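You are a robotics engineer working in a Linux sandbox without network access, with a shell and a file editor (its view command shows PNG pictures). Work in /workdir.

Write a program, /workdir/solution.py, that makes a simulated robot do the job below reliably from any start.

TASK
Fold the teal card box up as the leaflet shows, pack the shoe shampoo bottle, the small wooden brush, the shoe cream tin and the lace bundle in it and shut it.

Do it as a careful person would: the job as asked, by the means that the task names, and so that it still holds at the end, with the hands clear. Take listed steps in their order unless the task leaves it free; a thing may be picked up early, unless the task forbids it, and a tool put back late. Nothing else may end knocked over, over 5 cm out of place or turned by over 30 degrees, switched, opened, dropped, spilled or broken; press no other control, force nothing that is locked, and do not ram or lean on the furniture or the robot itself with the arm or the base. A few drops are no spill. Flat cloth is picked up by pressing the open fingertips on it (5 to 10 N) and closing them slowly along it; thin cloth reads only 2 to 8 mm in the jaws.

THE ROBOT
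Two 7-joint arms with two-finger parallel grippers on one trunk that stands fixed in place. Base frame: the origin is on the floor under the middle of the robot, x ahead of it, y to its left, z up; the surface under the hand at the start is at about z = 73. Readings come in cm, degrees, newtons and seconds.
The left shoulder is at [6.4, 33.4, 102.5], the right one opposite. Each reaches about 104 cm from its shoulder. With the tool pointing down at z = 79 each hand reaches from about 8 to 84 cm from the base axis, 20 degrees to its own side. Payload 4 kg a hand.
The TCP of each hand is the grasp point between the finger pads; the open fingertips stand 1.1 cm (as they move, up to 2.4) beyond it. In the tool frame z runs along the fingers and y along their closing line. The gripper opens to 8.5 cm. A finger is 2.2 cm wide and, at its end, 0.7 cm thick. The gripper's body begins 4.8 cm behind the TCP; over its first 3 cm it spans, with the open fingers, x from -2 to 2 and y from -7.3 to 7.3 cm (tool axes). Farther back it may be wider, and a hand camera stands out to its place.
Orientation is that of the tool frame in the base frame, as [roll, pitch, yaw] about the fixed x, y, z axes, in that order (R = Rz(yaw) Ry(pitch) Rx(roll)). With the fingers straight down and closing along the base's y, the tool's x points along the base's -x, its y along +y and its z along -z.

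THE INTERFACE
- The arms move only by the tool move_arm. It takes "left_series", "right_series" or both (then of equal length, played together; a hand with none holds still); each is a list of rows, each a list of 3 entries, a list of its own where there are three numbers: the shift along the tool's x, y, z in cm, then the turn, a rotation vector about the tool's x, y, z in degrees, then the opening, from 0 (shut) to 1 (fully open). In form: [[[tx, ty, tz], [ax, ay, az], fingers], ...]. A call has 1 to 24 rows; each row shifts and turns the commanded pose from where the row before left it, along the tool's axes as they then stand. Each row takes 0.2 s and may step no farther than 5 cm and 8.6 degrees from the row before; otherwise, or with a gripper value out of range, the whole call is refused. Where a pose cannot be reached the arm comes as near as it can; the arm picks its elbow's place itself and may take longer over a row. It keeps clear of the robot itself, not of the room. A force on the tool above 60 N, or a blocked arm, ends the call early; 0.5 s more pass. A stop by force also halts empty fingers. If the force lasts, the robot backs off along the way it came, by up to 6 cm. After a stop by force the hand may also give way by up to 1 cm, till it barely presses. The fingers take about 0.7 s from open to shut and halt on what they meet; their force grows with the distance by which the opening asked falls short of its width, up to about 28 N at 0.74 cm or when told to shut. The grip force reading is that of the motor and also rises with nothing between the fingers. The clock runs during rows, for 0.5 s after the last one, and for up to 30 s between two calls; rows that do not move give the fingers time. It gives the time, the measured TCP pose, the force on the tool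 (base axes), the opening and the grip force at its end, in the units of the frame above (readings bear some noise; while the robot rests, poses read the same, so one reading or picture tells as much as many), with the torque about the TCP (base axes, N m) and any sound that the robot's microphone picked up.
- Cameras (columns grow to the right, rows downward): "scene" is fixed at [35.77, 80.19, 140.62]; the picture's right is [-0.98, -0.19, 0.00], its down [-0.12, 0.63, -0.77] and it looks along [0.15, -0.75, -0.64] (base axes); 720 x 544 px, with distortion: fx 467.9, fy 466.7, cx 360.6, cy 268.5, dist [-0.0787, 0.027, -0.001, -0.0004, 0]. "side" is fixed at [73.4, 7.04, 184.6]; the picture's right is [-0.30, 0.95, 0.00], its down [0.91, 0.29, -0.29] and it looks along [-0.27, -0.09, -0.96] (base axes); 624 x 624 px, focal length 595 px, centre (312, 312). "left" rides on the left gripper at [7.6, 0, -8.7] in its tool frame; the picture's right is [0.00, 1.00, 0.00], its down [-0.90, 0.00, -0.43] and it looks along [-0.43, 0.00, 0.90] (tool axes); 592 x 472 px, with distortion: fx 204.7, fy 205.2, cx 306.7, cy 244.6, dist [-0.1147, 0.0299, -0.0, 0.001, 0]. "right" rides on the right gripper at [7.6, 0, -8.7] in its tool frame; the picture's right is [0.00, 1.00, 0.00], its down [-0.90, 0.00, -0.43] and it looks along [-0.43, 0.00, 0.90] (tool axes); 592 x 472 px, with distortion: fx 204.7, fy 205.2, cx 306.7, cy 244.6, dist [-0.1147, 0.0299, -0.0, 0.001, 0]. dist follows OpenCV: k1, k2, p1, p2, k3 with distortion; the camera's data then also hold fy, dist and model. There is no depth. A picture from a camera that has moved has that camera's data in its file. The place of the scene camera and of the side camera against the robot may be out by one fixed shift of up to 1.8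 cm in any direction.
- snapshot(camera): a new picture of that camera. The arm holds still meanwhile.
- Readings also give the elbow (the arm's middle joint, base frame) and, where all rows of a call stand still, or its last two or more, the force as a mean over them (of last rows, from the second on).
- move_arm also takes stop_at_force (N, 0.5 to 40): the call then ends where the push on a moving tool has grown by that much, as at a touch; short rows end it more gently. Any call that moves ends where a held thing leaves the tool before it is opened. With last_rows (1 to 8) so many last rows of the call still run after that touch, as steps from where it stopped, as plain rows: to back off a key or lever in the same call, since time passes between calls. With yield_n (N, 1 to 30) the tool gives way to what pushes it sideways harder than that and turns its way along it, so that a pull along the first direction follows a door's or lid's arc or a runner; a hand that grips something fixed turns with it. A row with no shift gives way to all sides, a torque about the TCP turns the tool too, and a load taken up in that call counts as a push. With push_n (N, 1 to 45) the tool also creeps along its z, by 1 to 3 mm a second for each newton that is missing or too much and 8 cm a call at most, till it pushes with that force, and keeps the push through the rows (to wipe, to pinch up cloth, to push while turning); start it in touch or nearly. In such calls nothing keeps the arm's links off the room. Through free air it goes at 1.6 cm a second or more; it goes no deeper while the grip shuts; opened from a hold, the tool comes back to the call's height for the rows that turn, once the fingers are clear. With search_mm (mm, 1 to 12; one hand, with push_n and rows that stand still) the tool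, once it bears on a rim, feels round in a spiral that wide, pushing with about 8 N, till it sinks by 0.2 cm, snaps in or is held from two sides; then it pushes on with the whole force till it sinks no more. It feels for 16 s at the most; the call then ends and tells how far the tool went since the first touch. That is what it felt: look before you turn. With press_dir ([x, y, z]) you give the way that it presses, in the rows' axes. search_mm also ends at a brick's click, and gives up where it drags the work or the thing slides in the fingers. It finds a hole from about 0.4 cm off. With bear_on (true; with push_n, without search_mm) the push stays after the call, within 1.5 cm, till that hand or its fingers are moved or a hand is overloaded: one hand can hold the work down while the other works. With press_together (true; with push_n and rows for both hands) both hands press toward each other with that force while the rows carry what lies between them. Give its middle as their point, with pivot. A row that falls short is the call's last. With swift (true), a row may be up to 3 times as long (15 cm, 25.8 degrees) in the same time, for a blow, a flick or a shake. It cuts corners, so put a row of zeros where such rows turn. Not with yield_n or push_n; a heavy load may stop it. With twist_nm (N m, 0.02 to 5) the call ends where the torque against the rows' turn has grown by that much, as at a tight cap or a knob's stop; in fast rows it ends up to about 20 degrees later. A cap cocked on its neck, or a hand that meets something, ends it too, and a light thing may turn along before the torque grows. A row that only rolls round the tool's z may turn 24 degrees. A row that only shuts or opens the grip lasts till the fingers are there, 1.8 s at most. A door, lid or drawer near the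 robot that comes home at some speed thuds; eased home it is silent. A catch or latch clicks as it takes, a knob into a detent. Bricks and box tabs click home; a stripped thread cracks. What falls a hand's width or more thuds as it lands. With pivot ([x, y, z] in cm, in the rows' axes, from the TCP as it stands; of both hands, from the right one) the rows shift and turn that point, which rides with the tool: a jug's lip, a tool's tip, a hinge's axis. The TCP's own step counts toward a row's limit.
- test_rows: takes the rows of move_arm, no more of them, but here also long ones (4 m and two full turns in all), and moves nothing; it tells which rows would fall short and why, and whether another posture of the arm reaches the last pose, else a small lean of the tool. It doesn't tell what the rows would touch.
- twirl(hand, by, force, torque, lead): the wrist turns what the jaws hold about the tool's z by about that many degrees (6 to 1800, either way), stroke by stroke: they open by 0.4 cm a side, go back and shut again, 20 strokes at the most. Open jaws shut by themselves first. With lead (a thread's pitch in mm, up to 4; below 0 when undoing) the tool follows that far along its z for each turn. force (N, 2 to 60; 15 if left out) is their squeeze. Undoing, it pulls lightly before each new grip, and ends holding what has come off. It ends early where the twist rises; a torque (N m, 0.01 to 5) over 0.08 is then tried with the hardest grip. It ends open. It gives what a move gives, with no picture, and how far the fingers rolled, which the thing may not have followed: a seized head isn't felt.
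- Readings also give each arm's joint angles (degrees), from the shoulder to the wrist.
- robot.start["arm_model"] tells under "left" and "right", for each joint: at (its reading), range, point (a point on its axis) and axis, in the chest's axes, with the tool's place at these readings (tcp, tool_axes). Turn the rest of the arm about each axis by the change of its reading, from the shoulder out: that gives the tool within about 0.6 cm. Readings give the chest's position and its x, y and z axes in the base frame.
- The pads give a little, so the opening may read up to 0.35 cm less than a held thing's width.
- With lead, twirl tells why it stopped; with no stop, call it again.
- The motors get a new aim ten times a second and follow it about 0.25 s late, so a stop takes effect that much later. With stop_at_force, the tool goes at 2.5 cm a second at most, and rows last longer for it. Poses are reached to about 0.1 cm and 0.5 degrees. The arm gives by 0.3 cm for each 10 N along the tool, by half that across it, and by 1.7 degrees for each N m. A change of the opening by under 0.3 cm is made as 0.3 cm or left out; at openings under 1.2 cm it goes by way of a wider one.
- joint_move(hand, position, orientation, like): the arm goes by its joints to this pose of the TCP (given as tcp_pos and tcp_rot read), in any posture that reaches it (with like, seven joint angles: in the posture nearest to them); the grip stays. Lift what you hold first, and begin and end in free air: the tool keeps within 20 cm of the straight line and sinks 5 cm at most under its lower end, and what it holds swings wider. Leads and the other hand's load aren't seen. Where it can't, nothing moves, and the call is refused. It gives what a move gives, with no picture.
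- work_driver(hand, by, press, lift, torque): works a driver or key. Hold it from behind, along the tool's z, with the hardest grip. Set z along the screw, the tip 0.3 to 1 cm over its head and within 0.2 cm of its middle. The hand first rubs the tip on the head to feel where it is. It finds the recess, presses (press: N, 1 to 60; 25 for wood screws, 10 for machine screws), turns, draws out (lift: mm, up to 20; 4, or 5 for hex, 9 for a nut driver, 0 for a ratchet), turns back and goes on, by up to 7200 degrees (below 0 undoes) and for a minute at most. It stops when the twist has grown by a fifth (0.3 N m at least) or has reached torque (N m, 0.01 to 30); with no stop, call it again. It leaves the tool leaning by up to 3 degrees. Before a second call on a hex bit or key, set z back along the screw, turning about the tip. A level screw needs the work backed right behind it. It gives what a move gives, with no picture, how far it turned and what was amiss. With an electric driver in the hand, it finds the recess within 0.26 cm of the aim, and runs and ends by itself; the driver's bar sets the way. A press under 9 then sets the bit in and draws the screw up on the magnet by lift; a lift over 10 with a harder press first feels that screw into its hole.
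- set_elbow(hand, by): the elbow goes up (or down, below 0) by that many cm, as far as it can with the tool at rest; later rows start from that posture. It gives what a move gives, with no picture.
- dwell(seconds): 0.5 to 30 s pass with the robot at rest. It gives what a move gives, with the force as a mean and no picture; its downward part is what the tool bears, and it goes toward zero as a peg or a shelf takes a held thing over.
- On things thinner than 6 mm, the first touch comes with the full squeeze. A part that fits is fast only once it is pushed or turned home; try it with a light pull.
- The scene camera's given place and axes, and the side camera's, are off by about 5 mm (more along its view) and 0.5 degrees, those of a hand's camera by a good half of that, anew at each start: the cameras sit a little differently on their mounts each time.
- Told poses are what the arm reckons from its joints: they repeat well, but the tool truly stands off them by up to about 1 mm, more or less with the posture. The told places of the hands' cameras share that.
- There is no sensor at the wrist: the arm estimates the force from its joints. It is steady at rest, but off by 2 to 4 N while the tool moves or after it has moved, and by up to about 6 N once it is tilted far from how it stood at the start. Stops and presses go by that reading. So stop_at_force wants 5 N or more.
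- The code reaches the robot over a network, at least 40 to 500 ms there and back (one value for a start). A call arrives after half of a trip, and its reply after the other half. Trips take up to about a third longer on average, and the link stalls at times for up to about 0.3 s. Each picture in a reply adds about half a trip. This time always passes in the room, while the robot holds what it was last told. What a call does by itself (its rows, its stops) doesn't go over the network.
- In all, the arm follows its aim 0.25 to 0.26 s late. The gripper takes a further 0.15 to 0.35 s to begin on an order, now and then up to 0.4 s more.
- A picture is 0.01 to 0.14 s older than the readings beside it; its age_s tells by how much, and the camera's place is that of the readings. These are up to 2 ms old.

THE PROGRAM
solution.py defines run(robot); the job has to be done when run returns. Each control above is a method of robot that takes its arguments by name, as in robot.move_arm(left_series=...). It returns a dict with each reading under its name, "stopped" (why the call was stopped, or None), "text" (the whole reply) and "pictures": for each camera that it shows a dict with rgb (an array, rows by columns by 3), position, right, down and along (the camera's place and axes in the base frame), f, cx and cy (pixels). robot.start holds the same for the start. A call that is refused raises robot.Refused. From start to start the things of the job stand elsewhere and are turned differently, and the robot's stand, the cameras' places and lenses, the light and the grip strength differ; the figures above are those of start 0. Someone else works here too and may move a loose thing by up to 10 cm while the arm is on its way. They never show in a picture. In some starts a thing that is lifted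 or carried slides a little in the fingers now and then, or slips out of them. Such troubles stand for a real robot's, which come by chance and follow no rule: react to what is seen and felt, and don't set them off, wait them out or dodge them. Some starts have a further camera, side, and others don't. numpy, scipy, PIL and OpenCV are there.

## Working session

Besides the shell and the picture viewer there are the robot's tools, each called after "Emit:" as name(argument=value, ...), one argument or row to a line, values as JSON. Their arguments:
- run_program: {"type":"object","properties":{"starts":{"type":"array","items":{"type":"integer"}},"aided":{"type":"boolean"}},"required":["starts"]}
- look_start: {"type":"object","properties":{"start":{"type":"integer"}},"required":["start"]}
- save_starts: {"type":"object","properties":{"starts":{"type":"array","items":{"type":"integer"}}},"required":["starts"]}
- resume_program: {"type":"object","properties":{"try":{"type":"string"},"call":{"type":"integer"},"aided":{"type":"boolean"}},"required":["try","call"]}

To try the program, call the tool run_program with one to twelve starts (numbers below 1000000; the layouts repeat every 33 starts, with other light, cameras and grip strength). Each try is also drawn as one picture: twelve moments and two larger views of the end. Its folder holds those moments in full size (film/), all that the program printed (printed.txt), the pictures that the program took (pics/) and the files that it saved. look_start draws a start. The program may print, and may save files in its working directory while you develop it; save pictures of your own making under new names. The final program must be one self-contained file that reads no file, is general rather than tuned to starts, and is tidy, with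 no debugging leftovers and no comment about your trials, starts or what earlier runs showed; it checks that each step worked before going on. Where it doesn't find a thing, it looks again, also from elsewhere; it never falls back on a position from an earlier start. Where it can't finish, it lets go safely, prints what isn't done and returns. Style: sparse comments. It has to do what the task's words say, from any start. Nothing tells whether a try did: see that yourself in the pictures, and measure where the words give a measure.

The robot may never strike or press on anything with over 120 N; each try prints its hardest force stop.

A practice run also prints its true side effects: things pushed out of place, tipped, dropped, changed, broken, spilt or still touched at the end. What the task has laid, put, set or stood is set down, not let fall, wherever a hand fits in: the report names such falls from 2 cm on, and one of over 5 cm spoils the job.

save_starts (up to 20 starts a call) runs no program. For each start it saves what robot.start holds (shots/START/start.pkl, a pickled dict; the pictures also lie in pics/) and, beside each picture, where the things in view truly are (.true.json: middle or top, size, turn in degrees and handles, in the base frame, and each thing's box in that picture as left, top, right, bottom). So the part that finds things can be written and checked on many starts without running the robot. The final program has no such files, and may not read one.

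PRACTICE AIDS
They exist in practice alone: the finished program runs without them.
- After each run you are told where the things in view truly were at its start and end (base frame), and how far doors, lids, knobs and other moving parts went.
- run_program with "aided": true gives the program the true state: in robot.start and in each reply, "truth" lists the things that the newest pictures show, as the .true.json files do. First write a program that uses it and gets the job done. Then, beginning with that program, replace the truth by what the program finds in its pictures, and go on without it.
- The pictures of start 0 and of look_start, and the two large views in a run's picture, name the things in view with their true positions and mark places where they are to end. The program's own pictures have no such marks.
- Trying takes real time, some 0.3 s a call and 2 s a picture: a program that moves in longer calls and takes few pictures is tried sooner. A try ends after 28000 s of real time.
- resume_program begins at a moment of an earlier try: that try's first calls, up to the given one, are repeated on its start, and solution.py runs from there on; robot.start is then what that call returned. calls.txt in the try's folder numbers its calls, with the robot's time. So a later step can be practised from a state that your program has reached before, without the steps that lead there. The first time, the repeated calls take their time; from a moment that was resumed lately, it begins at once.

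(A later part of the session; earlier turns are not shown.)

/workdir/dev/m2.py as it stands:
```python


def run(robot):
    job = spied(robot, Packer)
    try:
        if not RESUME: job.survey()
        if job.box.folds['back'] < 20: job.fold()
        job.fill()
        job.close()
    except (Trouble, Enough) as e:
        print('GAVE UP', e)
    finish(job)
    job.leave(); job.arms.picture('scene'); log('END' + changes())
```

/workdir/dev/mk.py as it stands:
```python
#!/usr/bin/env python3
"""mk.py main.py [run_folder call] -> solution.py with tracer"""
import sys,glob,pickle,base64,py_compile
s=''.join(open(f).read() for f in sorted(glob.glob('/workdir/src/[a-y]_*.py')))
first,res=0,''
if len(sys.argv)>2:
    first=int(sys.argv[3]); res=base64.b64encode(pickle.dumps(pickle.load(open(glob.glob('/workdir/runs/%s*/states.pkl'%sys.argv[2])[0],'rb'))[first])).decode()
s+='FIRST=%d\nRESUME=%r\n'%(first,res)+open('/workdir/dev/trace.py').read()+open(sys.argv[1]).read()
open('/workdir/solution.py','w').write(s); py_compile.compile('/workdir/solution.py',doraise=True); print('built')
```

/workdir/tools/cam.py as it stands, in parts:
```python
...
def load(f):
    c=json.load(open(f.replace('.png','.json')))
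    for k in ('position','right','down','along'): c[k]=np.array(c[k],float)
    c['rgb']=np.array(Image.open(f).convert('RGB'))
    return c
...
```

View /workdir/runs/046_start15/film.png

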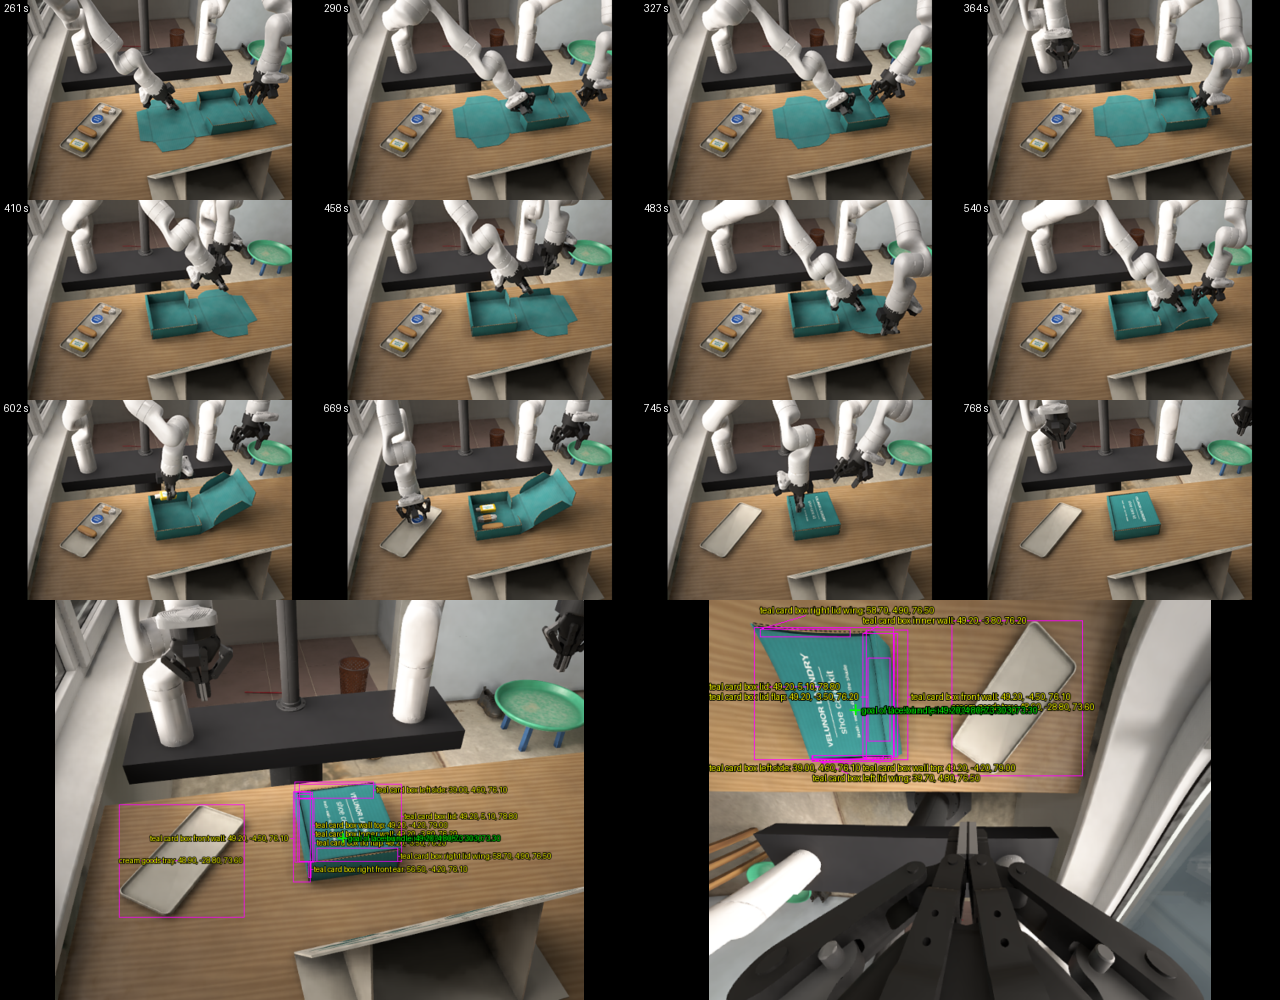

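```bash
cd /workdir; python3 dev/mk.py dev/m2.py; cat > tools/sum.sh <<'EOF'
#!/bin/bash
# sum.sh run_prefix : short summary of each try
for d in /workdir/runs/$1*; do echo "## $(basename $d)"; cut -c1-150 $d/printed.txt; grep "plan .* gap\|  ! \|FAILED" $d/trace.txt | grep -v "changed by as much\|held thing left\|heard: click" | awk '/plan/{if ($NF<1) print; next}{print}' | cut -c1-150 | head -8
awk '/LOOK .* err/{for(i=1;i<=NF;i++) if($i=="err"){a=$(i+1);b=$(i+2);c=$(i+3); if(a*a+b*b>0.25||c*c>2.2) print}}' $d/trace.txt | cut -c1-150 | head -5; done
EOF
chmod +x tools/sum.sh
```

```text
built
```

Emit:
run_program(
  starts=[35,53,41,46],
  aided=true,
)

```text
start 35: the program ran to its end; ended at 749 s after 391 calls; force stops 0; side effects: none; picture: runs/047_start35/film.png
truly, at the start (base frame, cm): teal card box middle [66.9, 28.6, 73.1], turned 143.0 degrees; shoe shampoo bottle middle [75.7, -16.0, 74.4], turned -57.0 degrees; teal card box inside top [66.8, 28.4, 73.3], turned 143.0 degrees; small wooden brush middle [70.0, -19.5, 74.5], turned -62.0 degrees; shoe cream tin middle [64.0, -23.0, 74.4], turned -59.0 degrees; lace bundle middle [58.1, -26.6, 74.3], turned -55.0 degrees; teal card box right back ear middle [49.5, 26.9, 73.1], turned to 0.0 degrees (shut 90.0, open 0.0); teal card box back wall middle [59.7, 18.9, 73.1], turned to -0.0 degrees (shut 90.0, open 0.0); teal card box right side middle [56.5, 36.4, 73.1], turned to 0.0 degrees (shut 90.0, open 0.0); teal card box right lid wing middle [43.0, 16.5, 73.1], turned to 0.0 degrees (shut 90.0, open 0.0); teal card box lid middle [52.8, 9.6, 73.1], turned to 0.0 degrees (shut 90.0, open 0.0); teal card box left back ear middle [70.4, 11.3, 73.1], turned to 0.0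 degrees (shut 90.0, open 0.0); teal card box right front ear middle [63.5, 45.8, 73.1], turned to -0.0 degrees (shut 90.0, open 0.0); teal card box left lid wing middle [62.2, 2.2, 73.1], turned to 0.0 degrees (shut 90.0, open 0.0); teal card box lid flap middle [46.2, 0.7, 73.1], turned to 0.0 degrees (shut 90.0, open 0.0); teal card box left side middle [77.4, 20.7, 73.1], turned to 0.0 degrees (shut 90.0, open 0.0)
truly, at the end (base frame, cm): teal card box middle [55.7, 4.7, 73.1], turned -2.0 degrees; shoe shampoo bottle middle [50.3, 4.7, 74.3], turned 88.0 degrees; teal card box inside top [55.7, 4.9, 73.3], turned -2.0 degrees; small wooden brush middle [61.4, 2.9, 74.4], turned 88.0 degrees; shoe cream tin middle [55.9, 10.1, 74.3], turned 18.0 degrees; lace bundle middle [55.8, 2.2, 74.2], turned 88.0 degrees; teal card box wall top middle [55.3, -4.2, 79.0], turned to 78.8 degrees (shut 90.0, open 0.0); teal card box left front ear middle [48.1, -3.9, 76.1], turned to 89.6 degrees (shut 90.0, open 0.0); teal card box front wall middle [55.3, -4.5, 76.1], turned to 89.6 degrees (shut 90.0, open 0.0); teal card box inner wall middle [55.4, -3.8, 76.2], turned to 100.4 degrees (shut 90.0, open 0.0); teal card box lid flap middle [55.4, -3.4, 76.4], turned to 89.8 degrees (shut 90.0, open 0.0); teal card box lid middle [55.7, 5.2, 78.9], turned to 90.4 degrees (shut 90.0, open 0.0); teal card box left lid wing middle [46.1, 5.2, 76.6], turned to 94.0 degrees (shut 90.0, open 0.0); teal card box left side middle [45.5, 5.0, 76.1], turned to 89.3 degrees (shut 90.0, open 0.0); cream goods tray middle [67.1, -21.2, 73.6], turned -59.0 degrees; teal card box right lid wing middle [65.2, 4.5, 76.6], turned to 94.3 degrees (shut 90.0, open 0.0)
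truly, parts that move: teal card box right back ear turns from 90 (shut) to 0 (open) degrees: 0 at the start, -44.8 to 150.9 on the way, 89.9 at the end; teal card box back wall turns from 90 (shut) to 0 (open) degrees: -0 at the start, -3.2 to 90.4 on the way, 90.3 at the end; teal card box right side turns from 90 (shut) to 0 (open) degrees: 0 at the start, -0.1 to 151 on the way, 89.3 at the end; teal card box right lid wing turns from 90 (shut) to 0 (open) degrees: 0 at the start, 0 to 159.8 on the way, 94.3 at the end; teal card box lid turns from 90 (shut) to 0 (open) degrees: 0 at the start, -0.8 to 90.4 on the way, 90.4 at the end; teal card box left back ear turns from 90 (shut) to 0 (open) degrees: 0 at the start, -44.3 to 149.9 on the way, 89.6 at the end; teal card box right front ear turns from 90 (shut) to 0 (open) degrees: -0 at the start, -44.8 to 149.4 on the way, 89.6 at the end; teal card box left lid wing turns from 90 (shut) to 0 (open) degrees: 0 at the start, -0.2 to 159.6 on the way, 94 at the end
end 389 744.3 []

start 53: the program ran to its end; ended at 855 s after 485 calls; force stops 0; side effects: none; picture: runs/047_start53/film.png
truly, at the start (base frame, cm): teal card box middle [61.3, 22.4, 73.1], turned 151.0 degrees; shoe shampoo bottle middle [84.5, -27.6, 74.4], turned -89.0 degrees; teal card box inside top [61.2, 22.3, 73.3], turned 151.0 degrees; small wooden brush middle [77.9, -27.6, 74.5], turned -94.0 degrees; shoe cream tin middle [70.9, -27.4, 74.4], turned -91.0 degrees; lace bundle middle [64.0, -27.3, 74.3], turned -87.0 degrees; teal card box right back ear middle [44.2, 18.5, 73.1], turned to 0.0 degrees (shut 90.0, open 0.0); teal card box right lid wing middle [39.2, 7.3, 73.1], turned to 0.0 degrees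 (shut 90.0, open 0.0); teal card box back wall middle [55.4, 11.9, 73.1], turned to -0.0 degrees (shut 90.0, open 0.0); teal card box lid middle [49.8, 1.8, 73.1], turned to -0.0 degrees (shut 90.0, open 0.0); teal card box lid flap middle [44.4, -7.9, 73.1], turned to 0.0 degrees (shut 90.0, open 0.0); teal card box right side middle [49.9, 28.8, 73.1], turned to 0.0 degrees (shut 90.0, open 0.0); teal card box left lid wing middle [60.1, -4.4, 73.1], turned to 0.0 degrees (shut 90.0, open 0.0); teal card box left back ear middle [67.0, 5.8, 73.1], turned to 0.0 degrees (shut 90.0, open 0.0); cream goods tray middle [74.5, -27.5, 73.6], turned -91.0 degrees; teal card box right front ear middle [55.6, 39.1, 73.1], turned to -0.0 degrees (shut 90.0, open 0.0)
truly, at the end (base frame, cm): teal card box middle [55.1, 4.6, 73.1], turned -3.0 degrees; shoe shampoo bottle middle [49.4, 2.6, 74.3], turned -93.0 degrees; teal card box inside top [55.1, 4.8, 73.3], turned -3.0 degrees; small wooden brush middle [60.6, 2.6, 74.4], turned -92.0 degrees; shoe cream tin middle [55.4, 9.8, 74.3], turned -9.0 degrees; lace bundle middle [55.3, 1.9, 74.2], turned -93.0 degrees; teal card box wall top middle [54.7, -4.2, 79.0], turned to 80.6 degrees (shut 90.0, open 0.0); teal card box left front ear middle [47.4, -3.9, 76.1], turned to 89.6 degrees (shut 90.0, open 0.0); teal card box front wall middle [54.6, -4.6, 76.1], turned to 89.6 degrees (shut 90.0, open 0.0); teal card box inner wall middle [54.7, -3.9, 76.2], turned to 98.6 degrees (shut 90.0, open 0.0); teal card box lid flap middle [54.7, -3.5, 76.2], turned to 89.2 degrees (shut 90.0, open 0.0); teal card box right front ear middle [61.9, -4.6, 76.1], turned to 89.6 degrees (shut 90.0, open 0.0); teal card box lid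 middle [55.1, 5.1, 78.8], turned to 91.0 degrees (shut 90.0, open 0.0); teal card box left lid wing middle [45.6, 5.2, 76.5], turned to 93.9 degrees (shut 90.0, open 0.0); teal card box left side middle [44.9, 5.1, 76.1], turned to 89.3 degrees (shut 90.0, open 0.0); teal card box right lid wing middle [64.6, 4.3, 76.5], turned to 94.5 degrees (shut 90.0, open 0.0)
truly, parts that move: teal card box right back ear turns from 90 (shut) to 0 (open) degrees: 0 at the start, -40.7 to 150.9 on the way, 89.9 at the end; teal card box right lid wing turns from 90 (shut) to 0 (open) degrees: 0 at the start, 0 to 161.5 on the way, 94.5 at the end; teal card box back wall turns from 90 (shut) to 0 (open) degrees: -0 at the start, -3 to 90.4 on the way, 90.3 at the end; teal card box lid turns from 90 (shut) to 0 (open) degrees: -0 at the start, -0.7 to 91 on the way, 91 at the end; teal card box lid flap turns from 90 (shut) to 0 (open) degrees: 0 at the start, 0 to 104.1 on the way, 89.2 at the end; teal card box right side turns from 90 (shut) to 0 (open) degrees: 0 at the start, -0.1 to 149.8 on the way, 89.3 at the end; teal card box left lid wing turns from 90 (shut) to 0 (open) degrees: 0 at the start, -0.3 to 159.3 on the way, 93.9 at the end; teal card box left back ear turns from 90 (shut) to 0 (open) degrees: 0 at the start, -38.9 to 149.2 on the way, 89.6 at the end
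fold a side up: the finger slipped over the edge of the card
fold a side up: the finger slipped over the edge of the card
fold a side up: the finger slipped over the edge of the card
end 483 849.9 ['fold a side up', 'fold a side up', 'fold a side up']

start 41: the program ran to its end; ended at 440 s after 258 calls; force stops 0; side effects: none; picture: runs/047_start41/film.png
truly, at the start (base frame, cm): teal card box middle [63.8, 22.0, 73.1], turned 12.0 degrees; shoe shampoo bottle middle [80.7, -25.9, 74.4], turned -94.0 degrees; teal card box inside top [63.7, 22.1, 73.3], turned 12.0 degrees; small wooden brush middle [74.2, -25.3, 74.5], turned -99.0 degrees; shoe cream tin middle [67.2, -24.6, 74.4], turned -96.0 degrees; lace bundle middle [60.3, -23.9, 74.3], turned -92.0 degrees; teal card box left side middle [51.0, 19.2, 73.1], turned to 0.0 degrees (shut 90.0, open 0.0); teal card box left front ear middle [53.5, 7.7, 73.1], turned to -0.0 degrees (shut 90.0, open 0.0); teal card box left back ear middle [48.5, 30.7, 73.1], turned to 0.0 degrees (shut 90.0, open 0.0); teal card box front wall middle [66.3, 10.2, 73.1], turned to -0.0 degrees (shut 90.0, open 0.0); teal card box back wall middle [61.2, 33.8, 73.1], turned to -0.0 degrees (shut 90.0, open 0.0); teal card box wall top middle [67.0, 7.0, 73.1], turned to -0.0 degrees (shut 90.0, open 0.0); teal card box inner wall middle [67.7, 3.9, 73.1], turned to 0.0 degrees (shut 90.0, open 0.0); teal card box left lid wing middle [47.0, 42.9, 73.1], turned to 0.0 degrees (shut 90.0, open 0.0); teal card box right side middle [76.5, 24.8, 73.1], turned to 0.0 degrees (shut 90.0, open 0.0); teal card box lid middle [58.8, 45.1, 73.1], turned to 0.0 degrees (shut 90.0, open 0.0)
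truly, at the end (base frame, cm): teal card box middle [57.1, 17.2, 73.2], turned 3.0 degrees; shoe shampoo bottle middle [80.7, -25.9, 74.4], turned -94.0 degrees; teal card box inside top [57.1, 17.3, 73.3], turned 3.0 degrees; small wooden brush middle [74.2, -25.3, 74.5], turned -99.0 degrees; shoe cream tin middle [67.2, -24.6, 74.4], turned -96.0 degrees; lace bundle middle [60.3, -23.9, 74.3], turned -92.0 degrees; teal card box inner wall middle [57.6, 6.6, 80.0], turned to 71.9 degrees (shut 90.0, open 0.0); teal card box wall top middle [57.7, 4.3, 78.0], turned to 21.4 degrees (shut 90.0, open 0.0); teal card box front wall middle [57.6, 6.2, 75.4], turned to 51.7 degrees (shut 90.0, open 0.0); teal card box right front ear middle [64.8, 8.6, 76.2], turned to 87.6 degrees (shut 90.0, open 0.0); teal card box left front ear middle [50.2, 7.9, 76.2], turned to 87.6 degrees (shut 90.0, open 0.0); teal card box right side middle [67.3, 17.6, 76.1], turned to 87.7 degrees (shut 90.0, open 0.0); teal card box left side middle [46.8, 16.7, 76.1], turned to 87.7 degrees (shut 90.0, open 0.0); teal card box right back ear middle [64.0, 26.6, 76.2], turned to 84.2 degrees (shut 90.0, open 0.0); teal card box left back ear middle [49.3, 25.9, 76.2], turned to 84.6 degrees (shut 90.0, open 0.0); teal card box back wall middle [56.5, 29.2, 73.2], turned to -0.0 degrees (shut 90.0, open 0.0)
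truly, parts that move: teal card box left side turns from 90 (shut) to 0 (open) degrees: 0 at the start, -0.1 to 150.1 on the way, 87.7 at the end; teal card box left front ear turns from 90 (shut) to 0 (open) degrees: -0 at the start, -41.3 to 150.5 on the way, 87.6 at the end; teal card box left back ear turns from 90 (shut) to 0 (open) degrees: 0 at the start, -41.3 to 150.4 on the way, 84.6 at the end; teal card box front wall turns from 90 (shut) to 0 (open) degrees: -0 at the start, -0.3 to 90.5 on the way, 51.7 at the end; teal card box back wall turns from 90 (shut) to 0 (open) degrees: -0 at the start, -0.7 to 0.1 on the way, -0 at the end; teal card box wall top turns from 90 (shut) to 0 (open) degrees: -0 at the start, -0.8 to 46.1 on the way, 21.4 at the end; teal card box inner wall turns from 90 (shut) to 0 (open) degrees: 0 at the start, 0 to 128.8 on the way, 71.9 at the end; teal card box left lid wing turns from 90 (shut) to 0 (open) degrees: 0 at the start, 0 to 0 on the way, 0 at the end
fold a side up: the finger slipped over the edge of the card
fold a side up: the finger slipped over the edge of the card
fold a side up: the finger slipped over the edge of the card
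lock the front wall: right hand out of reach, approached as far as the arm can: row 5 (row 5: joint 4 at its end (1 is at the shoulder); short by 0.4 cm and 2.0 degrees)
GAVE UP right hand out of reach, approached as far as the arm can: row 1 (row 1: joint 4 at its end (1 is at the shoulder); short by 1.2 cm and 0.0 degrees)
end 250 431.0 ['fold a side up', 'fold a side up', 'fold a side up']

start 46: the program ran to its end; ended at 758 s after 396 calls; force stops 0; side effects: none; picture: runs/047_start46/film.png
truly, at the start (base frame, cm): teal card box middle [50.3, 30.7, 73.1], turned -162.0 degrees; shoe shampoo bottle middle [62.6, -21.7, 74.4], turned -98.0 degrees; teal card box inside top [50.4, 30.5, 73.3], turned -162.0 degrees; small wooden brush middle [56.1, -20.6, 74.5], turned -103.0 degrees; shoe cream tin middle [49.2, -19.3, 74.4], turned -100.0 degrees; lace bundle middle [42.4, -18.1, 74.3], turned -96.0 degrees; teal card box back wall middle [54.1, 19.2, 73.1], turned to -0.0 degrees (shut 90.0, open 0.0); teal card box right back ear middle [41.6, 15.4, 73.1], turned to 0.0 degrees (shut 90.0, open 0.0); teal card box lid middle [57.7, 8.2, 73.1], turned to 0.0 degrees (shut 90.0, open 0.0); teal card box right side middle [37.9, 26.6, 73.1], turned to 0.0 degrees (shut 90.0, open 0.0); teal card box right lid wing middle [46.4, 4.1, 73.1], turned to 0.0 degrees (shut 90.0, open 0.0); teal card box left back ear middle [66.4, 23.6, 73.1], turned to 0.0 degrees (shut 90.0, open 0.0); teal card box left side middle [62.7, 34.8, 73.1], turned to 0.0 degrees (shut 90.0, open 0.0); teal card box left lid wing middle [69.2, 11.6, 73.1], turned to 0.0 degrees (shut 90.0, open 0.0); cream goods tray middle [52.7, -20.0, 73.6], turned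 -100.0 degrees; teal card box front wall middle [46.5, 42.1, 73.1], turned to -0.0 degrees (shut 90.0, open 0.0)
truly, at the end (base frame, cm): teal card box middle [53.7, 4.7, 73.1], turned 0.0 degrees; shoe shampoo bottle middle [48.5, 2.4, 74.3], turned -90.0 degrees; teal card box inside top [53.7, 4.9, 73.3], turned 0.0 degrees; small wooden brush middle [59.5, 3.2, 74.4], turned -90.0 degrees; shoe cream tin middle [53.7, 10.2, 74.3], turned -28.0 degrees; lace bundle middle [54.0, 2.3, 74.2], turned -90.0 degrees; teal card box wall top middle [53.7, -4.1, 79.0], turned to 79.9 degrees (shut 90.0, open 0.0); teal card box left front ear middle [46.5, -4.1, 76.1], turned to 89.6 degrees (shut 90.0, open 0.0); cream goods tray middle [52.7, -19.9, 73.6], turned -100.0 degrees; teal card box front wall middle [53.7, -4.4, 76.1], turned to 89.6 degrees (shut 90.0, open 0.0); teal card box inner wall middle [53.7, -3.7, 76.2], turned to 99.2 degrees (shut 90.0, open 0.0); teal card box lid flap middle [53.7, -3.4, 76.2], turned to 89.2 degrees (shut 90.0, open 0.0); teal card box left lid wing middle [44.2, 4.9, 76.5], turned to 94.2 degrees (shut 90.0, open 0.0); teal card box right front ear middle [61.0, -4.1, 76.1], turned to 89.6 degrees (shut 90.0, open 0.0); teal card box left side middle [43.5, 4.7, 76.1], turned to 89.3 degrees (shut 90.0, open 0.0); teal card box lid middle [53.7, 5.2, 78.8], turned to 91.0 degrees (shut 90.0, open 0.0)
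truly, parts that move: teal card box back wall turns from 90 (shut) to 0 (open) degrees: -0 at the start, -3.2 to 90.4 on the way, 90.2 at the end; teal card box right back ear turns from 90 (shut) to 0 (open) degrees: 0 at the start, -46.6 to 150.8 on the way, 89.8 at the end; teal card box lid turns from 90 (shut) to 0 (open) degrees: 0 at the start, -0.7 to 91 on the way, 91 at the end; teal card box right side turns from 90 (shut) to 0 (open) degrees: 0 at the start, 0 to 151.4 on the way, 89.3 at the end; teal card box right lid wing turns from 90 (shut) to 0 (open) degrees: 0 at the start, 0 to 158.3 on the way, 93.4 at the end; teal card box left back ear turns from 90 (shut) to 0 (open) degrees: 0 at the start, -28.9 to 149.9 on the way, 89.6 at the end; teal card box left side turns from 90 (shut) to 0 (open) degrees: 0 at the start, 0 to 147.5 on the way, 89.3 at the end; teal card box left lid wing turns from 90 (shut) to 0 (open) degrees: 0 at the start, 0 to 159.7 on the way, 94.2 at the end
fold a side up: the card slipped off the finger
end 394 752.8 ['fold a side up']
```

```bash
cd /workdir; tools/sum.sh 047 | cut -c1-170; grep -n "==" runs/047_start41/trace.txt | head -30
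```

```text
## 047_start35
end 389 744.3 []
64 102   plan ['lr'] gap -0.8
202 378   plan ['lr'] gap -8.0
233 440   plan ['lr'] gap -0.7
## 047_start41
fold a side up: the finger slipped over the edge of the card
fold a side up: the finger slipped over the edge of the card
fold a side up: the finger slipped over the edge of the card
lock the front wall: right hand out of reach, approached as far as the arm can: row 5 (row 5: joint 4 at its end (1 is at the shoulder); short by 0.4 
GAVE UP right hand out of reach, approached as far as the arm can: row 1 (row 1: joint 4 at its end (1 is at the shoulder); short by 1.2 cm and 0.0 de
end 250 431.0 ['fold a side up', 'fold a side up', 'fold a side up']
46 81   plan ['lr'] gap -1.0
243 420   ! right hand out of reach, approached as far as the arm can: row 5 (row 5: joint 4 at its end (1 is at the shoulder); short by 0.4 cm and 2.
245 423   ! right hand out of reach, approached as far as the arm can: row 2 (row 2: joint 4 at its end (1 is at the shoulder); short by 0.8 cm and 0.
246 425   ! right hand out of reach, approached as far as the arm can: row 1 (row 1: joint 4 at its end (1 is at the shoulder); short by 1.0 cm and 0.
250 431   ! right hand out of reach, approached as far as the arm can: row 1 (row 1: joint 4 at its end (1 is at the shoulder); short by 1.2 cm and 0.
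252 434   ! right hand out of reach, approached as far as the arm can: row 2 (row 2: joint 4 at its end (1 is at the shoulder); short by 1.4 cm and 0.
253 435   ! right hand out of reach, approached as far as the arm can: row 1 (row 1: joint 4 at its end (1 is at the shoulder); short by 1.3 cm and 0.
257 440   ! right hand out of reach, approached as far as the arm can: row 1 (row 1: joint 4 at its end (1 is at the shoulder); short by 2.4 cm and 0.
## 047_start46
fold a side up: the card slipped off the finger
end 394 752.8 ['fold a side up']
47 83   plan ['lr'] gap -0.8
208 401   plan ['lr'] gap -9.0
239 463   plan ['lr'] gap -0.7
## 047_start53
fold a side up: the finger slipped over the edge of the card
fold a side up: the finger slipped over the edge of the card
fold a side up: the finger slipped over the edge of the card
end 483 849.9 ['fold a side up', 'fold a side up', 'fold a side up']
72 111   plan ['lr'] gap -0.9
296 506   plan ['lr'] gap -8.0
327 565   plan ['lr'] gap -0.8
5:10 21 == lay the blank straight 0 j3 [-11, -22]
13:19 33 == fold a side up 0 j3 [-29, -7]
40:46 81 == fold a side up 0 j3 [-11, -2]
65:69 114 == fold a side up 1 j3 [-12, -3]
66:69 114 == lay the blank straight 0 j3 [-12, -3]
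90:94 152 == fold a side up 2 j3 [-10, -8]
91:94 152 == lay the blank straight 0 j3 [-10, -8]
120:125 196 == fold a side up 3 j3 [-9, -9]
121:125 196 == lay the blank straight 0 j3 [-9, -9]
156:162 256 == fold an ear in 0 j3 [-7, -8]
170:177 283 == fold an ear in 0 j3 [-35, -11]
180:188 310 == fold an ear in 0 j3 [-38, -11]
194:203 339 == fold an ear in 0 j3 [-40, -21]
204:214 365 == lock the front wall 0 j3 [-34, -21]
```

```bash
cd /workdir; awk '/== fold a side up/{p=1} /== fold an ear/{p=0} p' runs/047_start41/trace.txt | grep -v "bend_over\|withdraw\|inspect:\|stand:" | cut -c1-150
```

```text
19 33 == fold a side up 0 j3 [-29, -7]
20 38 fold_up:1057 l(-17.2 0.9 10.02|-2 1 -0|w0.0) r(-0.0 -1.0 12.69|-2 -1 -0|w0.0)
21 38 LOOK fold_up:1057 l seen 58 sh 0.57 wr 0.003 db 0.03 err 0.10 0.02 0.0 cpu0.0
22 40 hold:854 r(0.0 -1.0 2.29|-2 0 1|w0.0)
23 41 hold:857 r(0.1 -0.9 0.87|-7 -4 19|w0.0)
24 42 hold:857 r(0.2 -0.8 0.85|-11 -9 34|w0.0)
25 43 hold:861 r(0.2 -0.8 0.84|2 -5 32|w0.0)
27 45 pry:971 l(-17.3 0.9 0.81|-1 0 0|w0.0)
28 46 pry:972 l(-17.3 0.9 -0.16|-1 0 1|w0.0)
29 48 pry:974 l(-16.1 1.0 -0.10|-20 -1 5|w0.0) [56.8 15.5 73.1 y2 t0]
30 50 pry:976 l(-16.1 1.0 0.03|-19 -0 -1|w0.0)
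31 52 pry:986 l(-14.7 1.1 3.47|-19 4 8|w0.0) LS=38 [57.1 15.5 73.1 y2 t0]
32 54 pry:989 l(-17.8 0.9 3.49|-2 1 -0|w0.0) LS=14
45 81 fold_up:1064 l(-8.2 0.9 15.00|-1 0 -1|w0.0) r(-1.8 -7.0 11.25|-1 1 2|w0.0) [56.3 15.3 73.2 y1 t0]
46 81 LOOK fold_up:1067 l seen 101 sh 0.68 wr 0.001 db 0.03 err 0.07 0.01 0.0 cpu0.1
46 81 == fold a side up 0 j3 [-11, -2]
46 81   plan ['lr'] gap -1.0
46 81   plan ['l', 'r'] gap 4.9
47 84 fold_up:1057 l(17.0 0.8 9.90|-2 1 -1|w0.0)
48 85 fold_up:1057 r(-0.1 -0.9 12.66|-2 1 1|w0.0)
49 85 LOOK fold_up:1057 l seen 56 sh 0.51 wr 0.004 db 0.04 err -0.00 0.09 -0.1 LS-4 cpu0.1
50 87 hold:854 r(-0.0 -1.0 2.25|-2 1 2|w0.0)
51 88 hold:857 r(0.1 -0.9 0.85|-6 -5 18|w0.0)
52 90 hold:857 r(0.2 -0.8 0.86|-12 -12 37|w0.0)
53 91 hold:861 r(0.9 -0.4 0.84|-14 -7 36|w0.0) [57.1 15.8 73.1 y2 t0]
55 92 pry:971 l(16.9 0.9 0.86|-1 1 -0|w0.0)
56 93 pry:972 l(16.9 0.9 0.03|-0 1 2|w0.0)
57 95 pry:974 l(15.0 1.0 0.30|4 2 8|w0.0) [56.8 15.9 73.1 y2 t0]
58 97 pry:976 l(14.6 0.9 0.31|2 -0 2|w0.0)
69 114 == fold a side up 1 j3 [-12, -3]
69 114 == lay the blank straight 0 j3 [-12, -3]
70 118 drag:946 l(-0.0 25.9 8.99|-2 0 -2|w0.0) r(0.5 -17.9 9.06|-2 0 1|w0.0)
72 118 LOOK drag:946 l seen 148 sh 0.66 wr 0.003 db 0.02 err -0.12 -0.05 0.0 cpu0.1
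73 123 fold_up:1057 l(17.0 0.8 9.95|-0 1 -1|w0.0) r(-0.0 -1.0 12.64|-1 -1 1|w0.0)
74 123 LOOK fold_up:1057 l seen 54 sh 0.49 wr 0.004 db 0.05 err -0.01 0.08 0.0 LS-4 cpu0.1
75 125 hold:854 r(0.0 -0.9 2.32|-1 1 2|w0.0)
76 126 hold:857 r(0.1 -0.8 0.86|-7 -4 18|w0.0)
77 127 hold:857 r(0.2 -0.8 0.86|-13 -11 38|w0.0)
78 128 hold:861 r(1.0 -0.3 0.84|-16 -6 36|w0.0) [57.6 16.5 73.1 y3 t0]
80 130 pry:971 l(16.9 0.8 0.74|-1 1 -1|w0.0)
81 131 pry:972 l(16.9 0.9 0.05|-2 1 4|w0.0)
82 133 pry:974 l(15.0 0.9 0.32|3 2 10|w0.0) [57.3 16.6 73.1 y3 t0]
83 135 pry:976 l(14.6 0.9 0.34|2 -1 5|w0.0)
94 152 == fold a side up 2 j3 [-10, -8]
94 152 == lay the blank straight 0 j3 [-10, -8]
95 156 drag:946 l(-0.0 25.8 8.94|0 1 -0|w0.0) r(0.8 -17.9 9.04|-1 0 1|w0.0)
97 156 LOOK drag:946 l seen 154 sh 0.69 wr 0.003 db 0.02 err -0.11 -0.02 -0.1 cpu0.1
98 158 drag:950 l(-0.1 25.9 1.16|-2 1 -0|w0.0) r(0.8 -17.9 1.32|1 1 1|w0.0)
99 159 drag:951 l(-0.0 25.9 0.32|-3 3 7|w0.0) r(0.8 -17.9 0.28|-2 -1 6|w0.0)
100 161 drag:952 l(-0.1 25.4 0.32|-2 4 6|w0.0) r(-2.7 -18.6 0.29|2 -0 4|w0.0) [56.4 16.1 73.2 y1 t0]
101 162 drag:954 l(-0.3 25.1 9.89|-1 -1 -1|w0.0) r(-3.0 -18.6 10.00|-0 1 1|w0.0)
103 162 LOOK drag:960 l seen 159 sh 0.69 wr 0.003 db 0.02 err -0.07 -0.08 -0.0 cpu0.1
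104 167 fold_up:1057 l(17.0 0.8 9.97|-1 0 0|w0.0) r(0.0 -0.9 12.70|-0 -0 1|w0.0)
105 167 LOOK fold_up:1057 l seen 53 sh 0.48 wr 0.004 db 0.05 err 0.02 0.07 0.0 LS-4 cpu0.1
106 169 hold:854 r(-0.0 -0.9 2.28|-0 1 1|w0.0)
107 170 hold:857 r(0.1 -0.8 0.87|-5 -4 17|w0.0)
108 172 hold:857 r(0.2 -0.8 0.84|-10 -10 38|w0.0)
109 173 hold:861 r(0.9 -0.4 0.85|-15 -6 37|w0.0) [57.1 16.6 73.1 y2 t0]
111 175 pry:971 l(17.0 0.9 0.78|0 0 -1|w0.0)
112 176 pry:972 l(17.0 0.9 0.03|-2 1 4|w0.0)
113 178 pry:974 l(16.0 1.2 0.10|22 -0 1|w0.0)
114 180 pry:976 l(14.7 1.0 0.31|2 1 4|w0.0)
125 196 == fold a side up 3 j3 [-9, -9]
125 196 == lay the blank straight 0 j3 [-9, -9]
126 200 drag:946 l(-0.0 25.9 9.04|-3 0 -0|w0.0) r(0.6 -17.9 9.00|-0 -0 0|w0.0)
128 200 LOOK drag:946 l seen 150 sh 0.66 wr 0.003 db 0.02 err -0.14 -0.15 -0.1 cpu0.1
129 201 drag:950 l(0.0 25.9 1.16|-1 0 0|w0.0) r(0.5 -17.9 1.21|0 0 2|w0.0)
130 203 drag:951 l(-0.0 25.9 0.30|-3 0 8|w0.0) r(0.5 -17.9 0.28|-3 -0 7|w0.0)
131 205 drag:952 l(-0.1 25.2 0.31|-1 2 7|w0.0) r(-2.0 -18.7 0.30|3 2 4|w0.0) [56.1 16.2 73.2 y1 t0]
132 206 drag:954 l(-0.2 24.9 9.94|-1 -1 -0|w0.0) r(-2.2 -18.7 9.98|-1 1 1|w0.0)
134 206 LOOK drag:960 l seen 178 sh 0.76 wr 0.003 db 0.02 err -0.06 -0.01 -0.0 cpu0.1
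135 211 fold_up:1057 l(17.0 0.8 9.93|-2 -1 -1|w0.0) r(-0.0 -0.8 12.71|-2 -1 1|w0.0)
136 211 LOOK fold_up:1057 l seen 54 sh 0.50 wr 0.003 db 0.05 err 0.02 0.08 -0.1 LS-4 cpu0.1
137 213 hold:854 r(-0.0 -0.9 2.28|-1 1 2|w0.0)
138 214 hold:857 r(0.1 -0.8 0.85|-5 -5 20|w0.0)
139 216 hold:857 r(0.2 -0.7 0.84|-10 -8 36|w0.0)
140 216 hold:861 r(0.8 -0.4 0.85|-13 -6 36|w0.0) [56.8 16.6 73.1 y1 t0]
142 218 pry:971 l(16.9 0.8 0.82|-1 1 0|w0.0)
143 219 pry:972 l(16.9 0.9 0.04|-2 2 4|w0.0)
144 221 pry:974 l(15.9 1.1 0.07|20 -0 -0|w0.0) [56.4 16.7 73.1 y1 t0]
145 223 pry:976 l(15.9 1.1 0.57|20 -1 -1|w0.0) RS=5
146 226 pry:986 l(14.4 1.1 3.93|13 2 7|w0.0) RS=43
147 228 pry:989 l(17.6 0.9 3.44|-1 1 1|w0.0) RS=17
161 256 fold_up:1064 l(8.1 0.9 14.94|-2 2 1|w0.0) r(0.4 -7.3 11.36|1 1 1|w0.0)
162 256 LOOK fold_up:1067 l seen 108 sh 0.67 wr 0.001 db 0.03 err -0.12 -0.00 -0.0 cpu0.1
```

```bash
cd /workdir; cat > tools/pry.py <<'EOF'
import sys,glob,re
for d in sorted(sum([glob.glob('/workdir/runs/%s*'%p) for p in sys.argv[1:]],[])):
    print('##',d.split('/')[-1]); cur=[]; name=''
    for l in open(d+'/trace.txt'):
        if '==' in l and 'straight' not in l: name=l.split('== ')[1].split(' j3')[0][-14:]
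        m=re.search(r'pry:\d+ ([lr])\((\S+) (\S+) (\S+)\|(\S+) (\S+) (\S+)\|',l)
        if m:
            x,y,z,fx,fy,fz=map(float,m.groups()[1:]); r,f=(x,fx) if abs(x)>8 else (y,fy)
            cur.append('%.1f %.2f|%.0f %.0f'%(r,z,f*(1 if r>0 else -1),fz))
        elif cur and '!' not in l: print(name.ljust(15),'  '.join(cur[1:-1] if len(cur)>5 else cur[1:]), '' if 'stand' in l else 'FAIL'); cur=[]
EOF
python3 tools/pry.py 047 046 045
```

```text
## 045_start15
e front wall 0  -22.5 0.05|2 6  -21.6 0.04|25 4  -21.5 0.42|24 1  -20.0 3.90|21 11 
 lid wing up 1  -15.9 0.05|1 12  -15.1 0.02|23 12  -14.9 0.03|20 1  -13.9 2.86|22 8 
 lid wing up 0  15.9 0.04|-4 6  15.1 0.14|25 -0  15.1 0.62|21 0  13.6 3.53|15 9 
aise the lid 0  38.7 0.04|3 5  37.8 0.06|26 4  37.7 0.51|23 0  36.2 3.65|20 12 
## 046_start15
 lid wing up 0  -16.0 0.04|1 9  -15.1 0.03|25 14  -14.9 0.08|21 -0  -13.8 3.03|22 11 
 lid wing up 0  16.0 0.04|-2 5  15.1 0.08|22 -0  15.1 0.57|21 -1  13.7 3.51|14 9 
aise the lid 0  38.7 0.04|3 5  37.8 0.05|27 2  37.8 0.47|25 1  36.2 3.68|19 10 
## 047_start35
ld a side up 0  17.1 -0.21|0 -1  16.1 -0.07|21 6  15.9 0.12|18 -1  14.7 3.43|20 8 
ld a side up 0  -17.2 0.06|-2 1  -16.1 0.16|22 -1  -16.0 0.67|22 -1  -14.5 4.01|13 7 
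e front wall 0  -22.5 0.05|-1 5  -21.8 0.04|21 4  -21.8 0.41|19 -0  -20.2 4.01|17 10 
 lid wing up 0  -16.1 -0.18|3 1  -15.0 -0.08|23 9  -15.0 0.07|20 -1  -13.7 3.14|19 8 
 lid wing up 0  16.0 0.06|-4 4  15.1 0.17|24 0  15.0 0.66|23 0  13.5 3.66|14 9 
aise the lid 0  38.7 0.04|0 3  37.9 0.05|22 1  37.9 0.50|20 0  36.2 3.72|15 11 
## 047_start41
ld a side up 0  -17.3 -0.16|1 1  -16.1 -0.10|20 5  -16.1 0.03|19 -1  -14.7 3.47|19 8 
ld a side up 0  16.9 0.03|-0 2  15.0 0.30|4 8  14.6 0.31|2 2 FAIL
ld a side up 1  16.9 0.05|-2 4  15.0 0.32|3 10  14.6 0.34|2 5 FAIL
ld a side up 2  17.0 0.03|-2 4  16.0 0.10|22 1  14.7 0.31|2 4 FAIL
ld a side up 3  16.9 0.04|-2 4  15.9 0.07|20 -0  15.9 0.57|20 -1  14.4 3.93|13 7 
e front wall 0  -22.4 0.00|-0 3  -21.5 0.00|19 6  -21.5 0.31|18 0  -19.8 4.02|15 12 
## 047_start46
ld a side up 0  17.1 0.01|1 5  16.3 -0.01|24 11  15.9 0.19|16 -1  15.8 0.18|19 1  14.6 3.50|21 10 
ld a side up 0  -17.2 -0.01|-0 1  -16.2 0.15|23 -0  -16.1 0.55|22 0  -13.4 2.86|0 -0 FAIL
ld a side up 1  -17.2 -0.02|-1 3  -16.1 0.09|21 1  -16.1 0.48|21 -0  -14.6 3.84|15 7 
e front wall 0  -22.5 -0.01|-1 5  -21.7 -0.01|20 5  -21.6 0.37|19 1  -20.1 3.88|16 9 
 lid wing up 0  -16.0 0.00|2 6  -15.1 0.00|24 11  -14.9 0.00|20 0  -13.8 3.06|22 11 
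 lid wing up 0  15.9 -0.02|-2 3  15.1 0.22|24 1  15.0 0.69|23 2  13.5 3.65|13 10 
aise the lid 0  38.7 0.01|2 2  37.9 0.01|23 1  37.8 0.53|21 1  36.2 3.67|16 12 
## 047_start53
ld a side up 0  17.2 -0.21|2 2  16.2 -0.11|23 7  16.2 0.04|20 -1  14.8 3.44|21 7 
ld a side up 0  -17.0 -0.03|-2 3  -15.0 0.28|6 8  -14.7 0.29|3 2 FAIL
ld a side up 1  -16.9 -0.02|-4 4  -16.0 0.14|23 1  -14.7 0.27|1 3 FAIL
ld a side up 2  -16.9 0.00|-2 3  -15.2 0.45|-2 6  -14.6 0.27|3 3 FAIL
ld a side up 3  -17.0 -0.02|-2 3  -16.1 0.09|26 -2  -16.0 0.52|24 -2  -14.5 3.88|16 8 
e front wall 0  -22.4 0.00|0 4  -21.5 -0.01|21 0  -21.5 0.39|19 -2  -19.9 4.01|16 5 
 lid wing up 0  -16.1 -0.17|0 1  -15.0 -0.08|24 8  -14.9 0.09|20 -0  -13.7 3.21|21 10 
 lid wing up 0  15.9 -0.01|-1 2  15.1 0.30|27 -2  15.0 0.73|24 -3  13.4 3.70|15 8 
aise the lid 0  38.7 0.00|-1 7  37.8 0.00|22 3  37.8 0.32|20 -0  36.3 3.55|16 8 
```

```bash
cd /workdir; awk '/== lock the front/{p=1} p' runs/047_start41/trace.txt | grep -v "pry:\|stand:" | cut -c1-170 | head -30; python3 -c "
import pickle
d=pickle.load(open('shots/8/start.pkl','rb'))
for j in d['arm_model']['right']['joints'] if 'joints' in d['arm_model']['right'] else [d['arm_model']['right']]: print(j)" | cut -c1-200 | head -12
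```

```text
214 365 == lock the front wall 0 j3 [-34, -21]
215 370 roll_front:1125 l(-0.1 3.1 13.23|-1 1 1|w0.0) r(-0.1 -22.5 10.05|1 1 1|w0.0)
216 370 LOOK roll_front:1125 r seen 68 sh 0.76 wr 0.003 db 0.04 err 0.03 0.08 0.0 cpu0.1
217 371 hold:854 l(-0.1 3.0 1.82|-2 2 -0|w0.0)
218 373 hold:857 l(0.0 3.1 0.44|-6 5 20|w0.0)
219 374 hold:857 l(0.0 3.1 0.44|-9 6 32|w0.0)
233 397 roll_front:1131 r(-0.1 -12.9 8.20|3 1 -7|w0.3) lfe=86 FW=57 WT=2 IW=31
234 398 roll_front:1132 r(-0.0 -12.1 8.62|1 -2 1|w2.0) RS=87 rfe=86 FW=53 IW=37
235 402 roll_front:1133 r(0.0 -3.5 6.67|0 -1 5|w2.0) LS=87 lfe=90 rfe=90 FW=90 WT=13 IW=78
236 404 roll_front:1135 r(-0.0 -11.0 13.05|-1 0 -0|w2.0) lfe=88 rfe=88 FW=45 WT=1 IW=38
237 406 roll_front:1137 r(-0.0 -18.6 6.89|-0 -0 2|w5.5)
239 414 roll_front:1138 r(0.0 -7.4 4.22|-3 -7 8|w4.1) lfe=90 rfe=90 FW=90 WT=11 IW=112
240 415 roll_front:1142 r(0.2 -7.7 2.86|0 -5 7|w3.6) IW=129
241 417 roll_front:1142 r(0.2 -8.3 2.42|-1 -5 11|w2.4) WT=29 IW=127
242 418 roll_front:1142 r(0.1 -8.7 2.22|-1 -3 8|w1.5) WT=44 IW=125
243 420   ! right hand out of reach, approached as far as the arm can: row 5 (row 5: joint 4 at its end (1 is at the shoulder); short by 0.4 cm and 2.0 degrees)
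243 420 roll_front:1146 r(1.1 -8.6 1.85|-8 -4 2|w1.7) elb[ 37.  57. 119.] WT=46 IW=123 [57.1 17.0 73.1 y3 t0]
244 422 withdraw:811 r(1.6 -8.5 2.27|-0 2 2|w6.1) FW=88 WT=32 IW=110
245 423   ! right hand out of reach, approached as far as the arm can: row 2 (row 2: joint 4 at its end (1 is at the shoulder); short by 0.8 cm and 0.0 degrees)
245 423 withdraw:811 r(1.9 -8.5 4.52|-0 0 2|w6.1) FW=84 WT=29 IW=97
246 425   ! right hand out of reach, approached as far as the arm can: row 1 (row 1: joint 4 at its end (1 is at the shoulder); short by 1.0 cm and 0.0 degrees)
246 425 withdraw:811 r(1.8 -8.6 5.74|-1 -0 0|w6.0) lfe=88 rfe=88 FW=75 WT=27 IW=90
247 426 withdraw:811 l(0.3 3.0 0.53|-2 1 3|w0.0)
248 428 withdraw:811 l(0.2 6.6 6.33|-2 2 -0|w0.0)
249 429 withdraw:811 l(0.3 6.6 15.93|-2 2 -1|w0.0)
250 431   ! right hand out of reach, approached as far as the arm can: row 1 (row 1: joint 4 at its end (1 is at the shoulder); short by 1.2 cm and 0.0 degrees)
250 431 inspect:823 r(1.7 -8.7 8.08|-1 -0 -0|w6.0) FW=52 WT=21 IW=72
251 433 withdraw:811 r(1.6 -8.8 8.28|0 -1 0|w7.0)
252 434   ! right hand out of reach, approached as far as the arm can: row 2 (row 2: joint 4 at its end (1 is at the shoulder); short by 1.4 cm and 0.0 degrees)
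252 434 withdraw:811 r(1.7 -8.8 9.92|-1 0 0|w7.0)
{'at': [-31.12, 30.89, -57.54, 87.61, 26.51, 76.09, 150.8], 'range': [[-175.0, 175.0], [-126.0, 126.0], [-175.0, 175.0], [2.0, 145.0], [-175.0, 175.0], [-117.0, 117.0], [-175.0, 175.0]], 'point': [[6.
```

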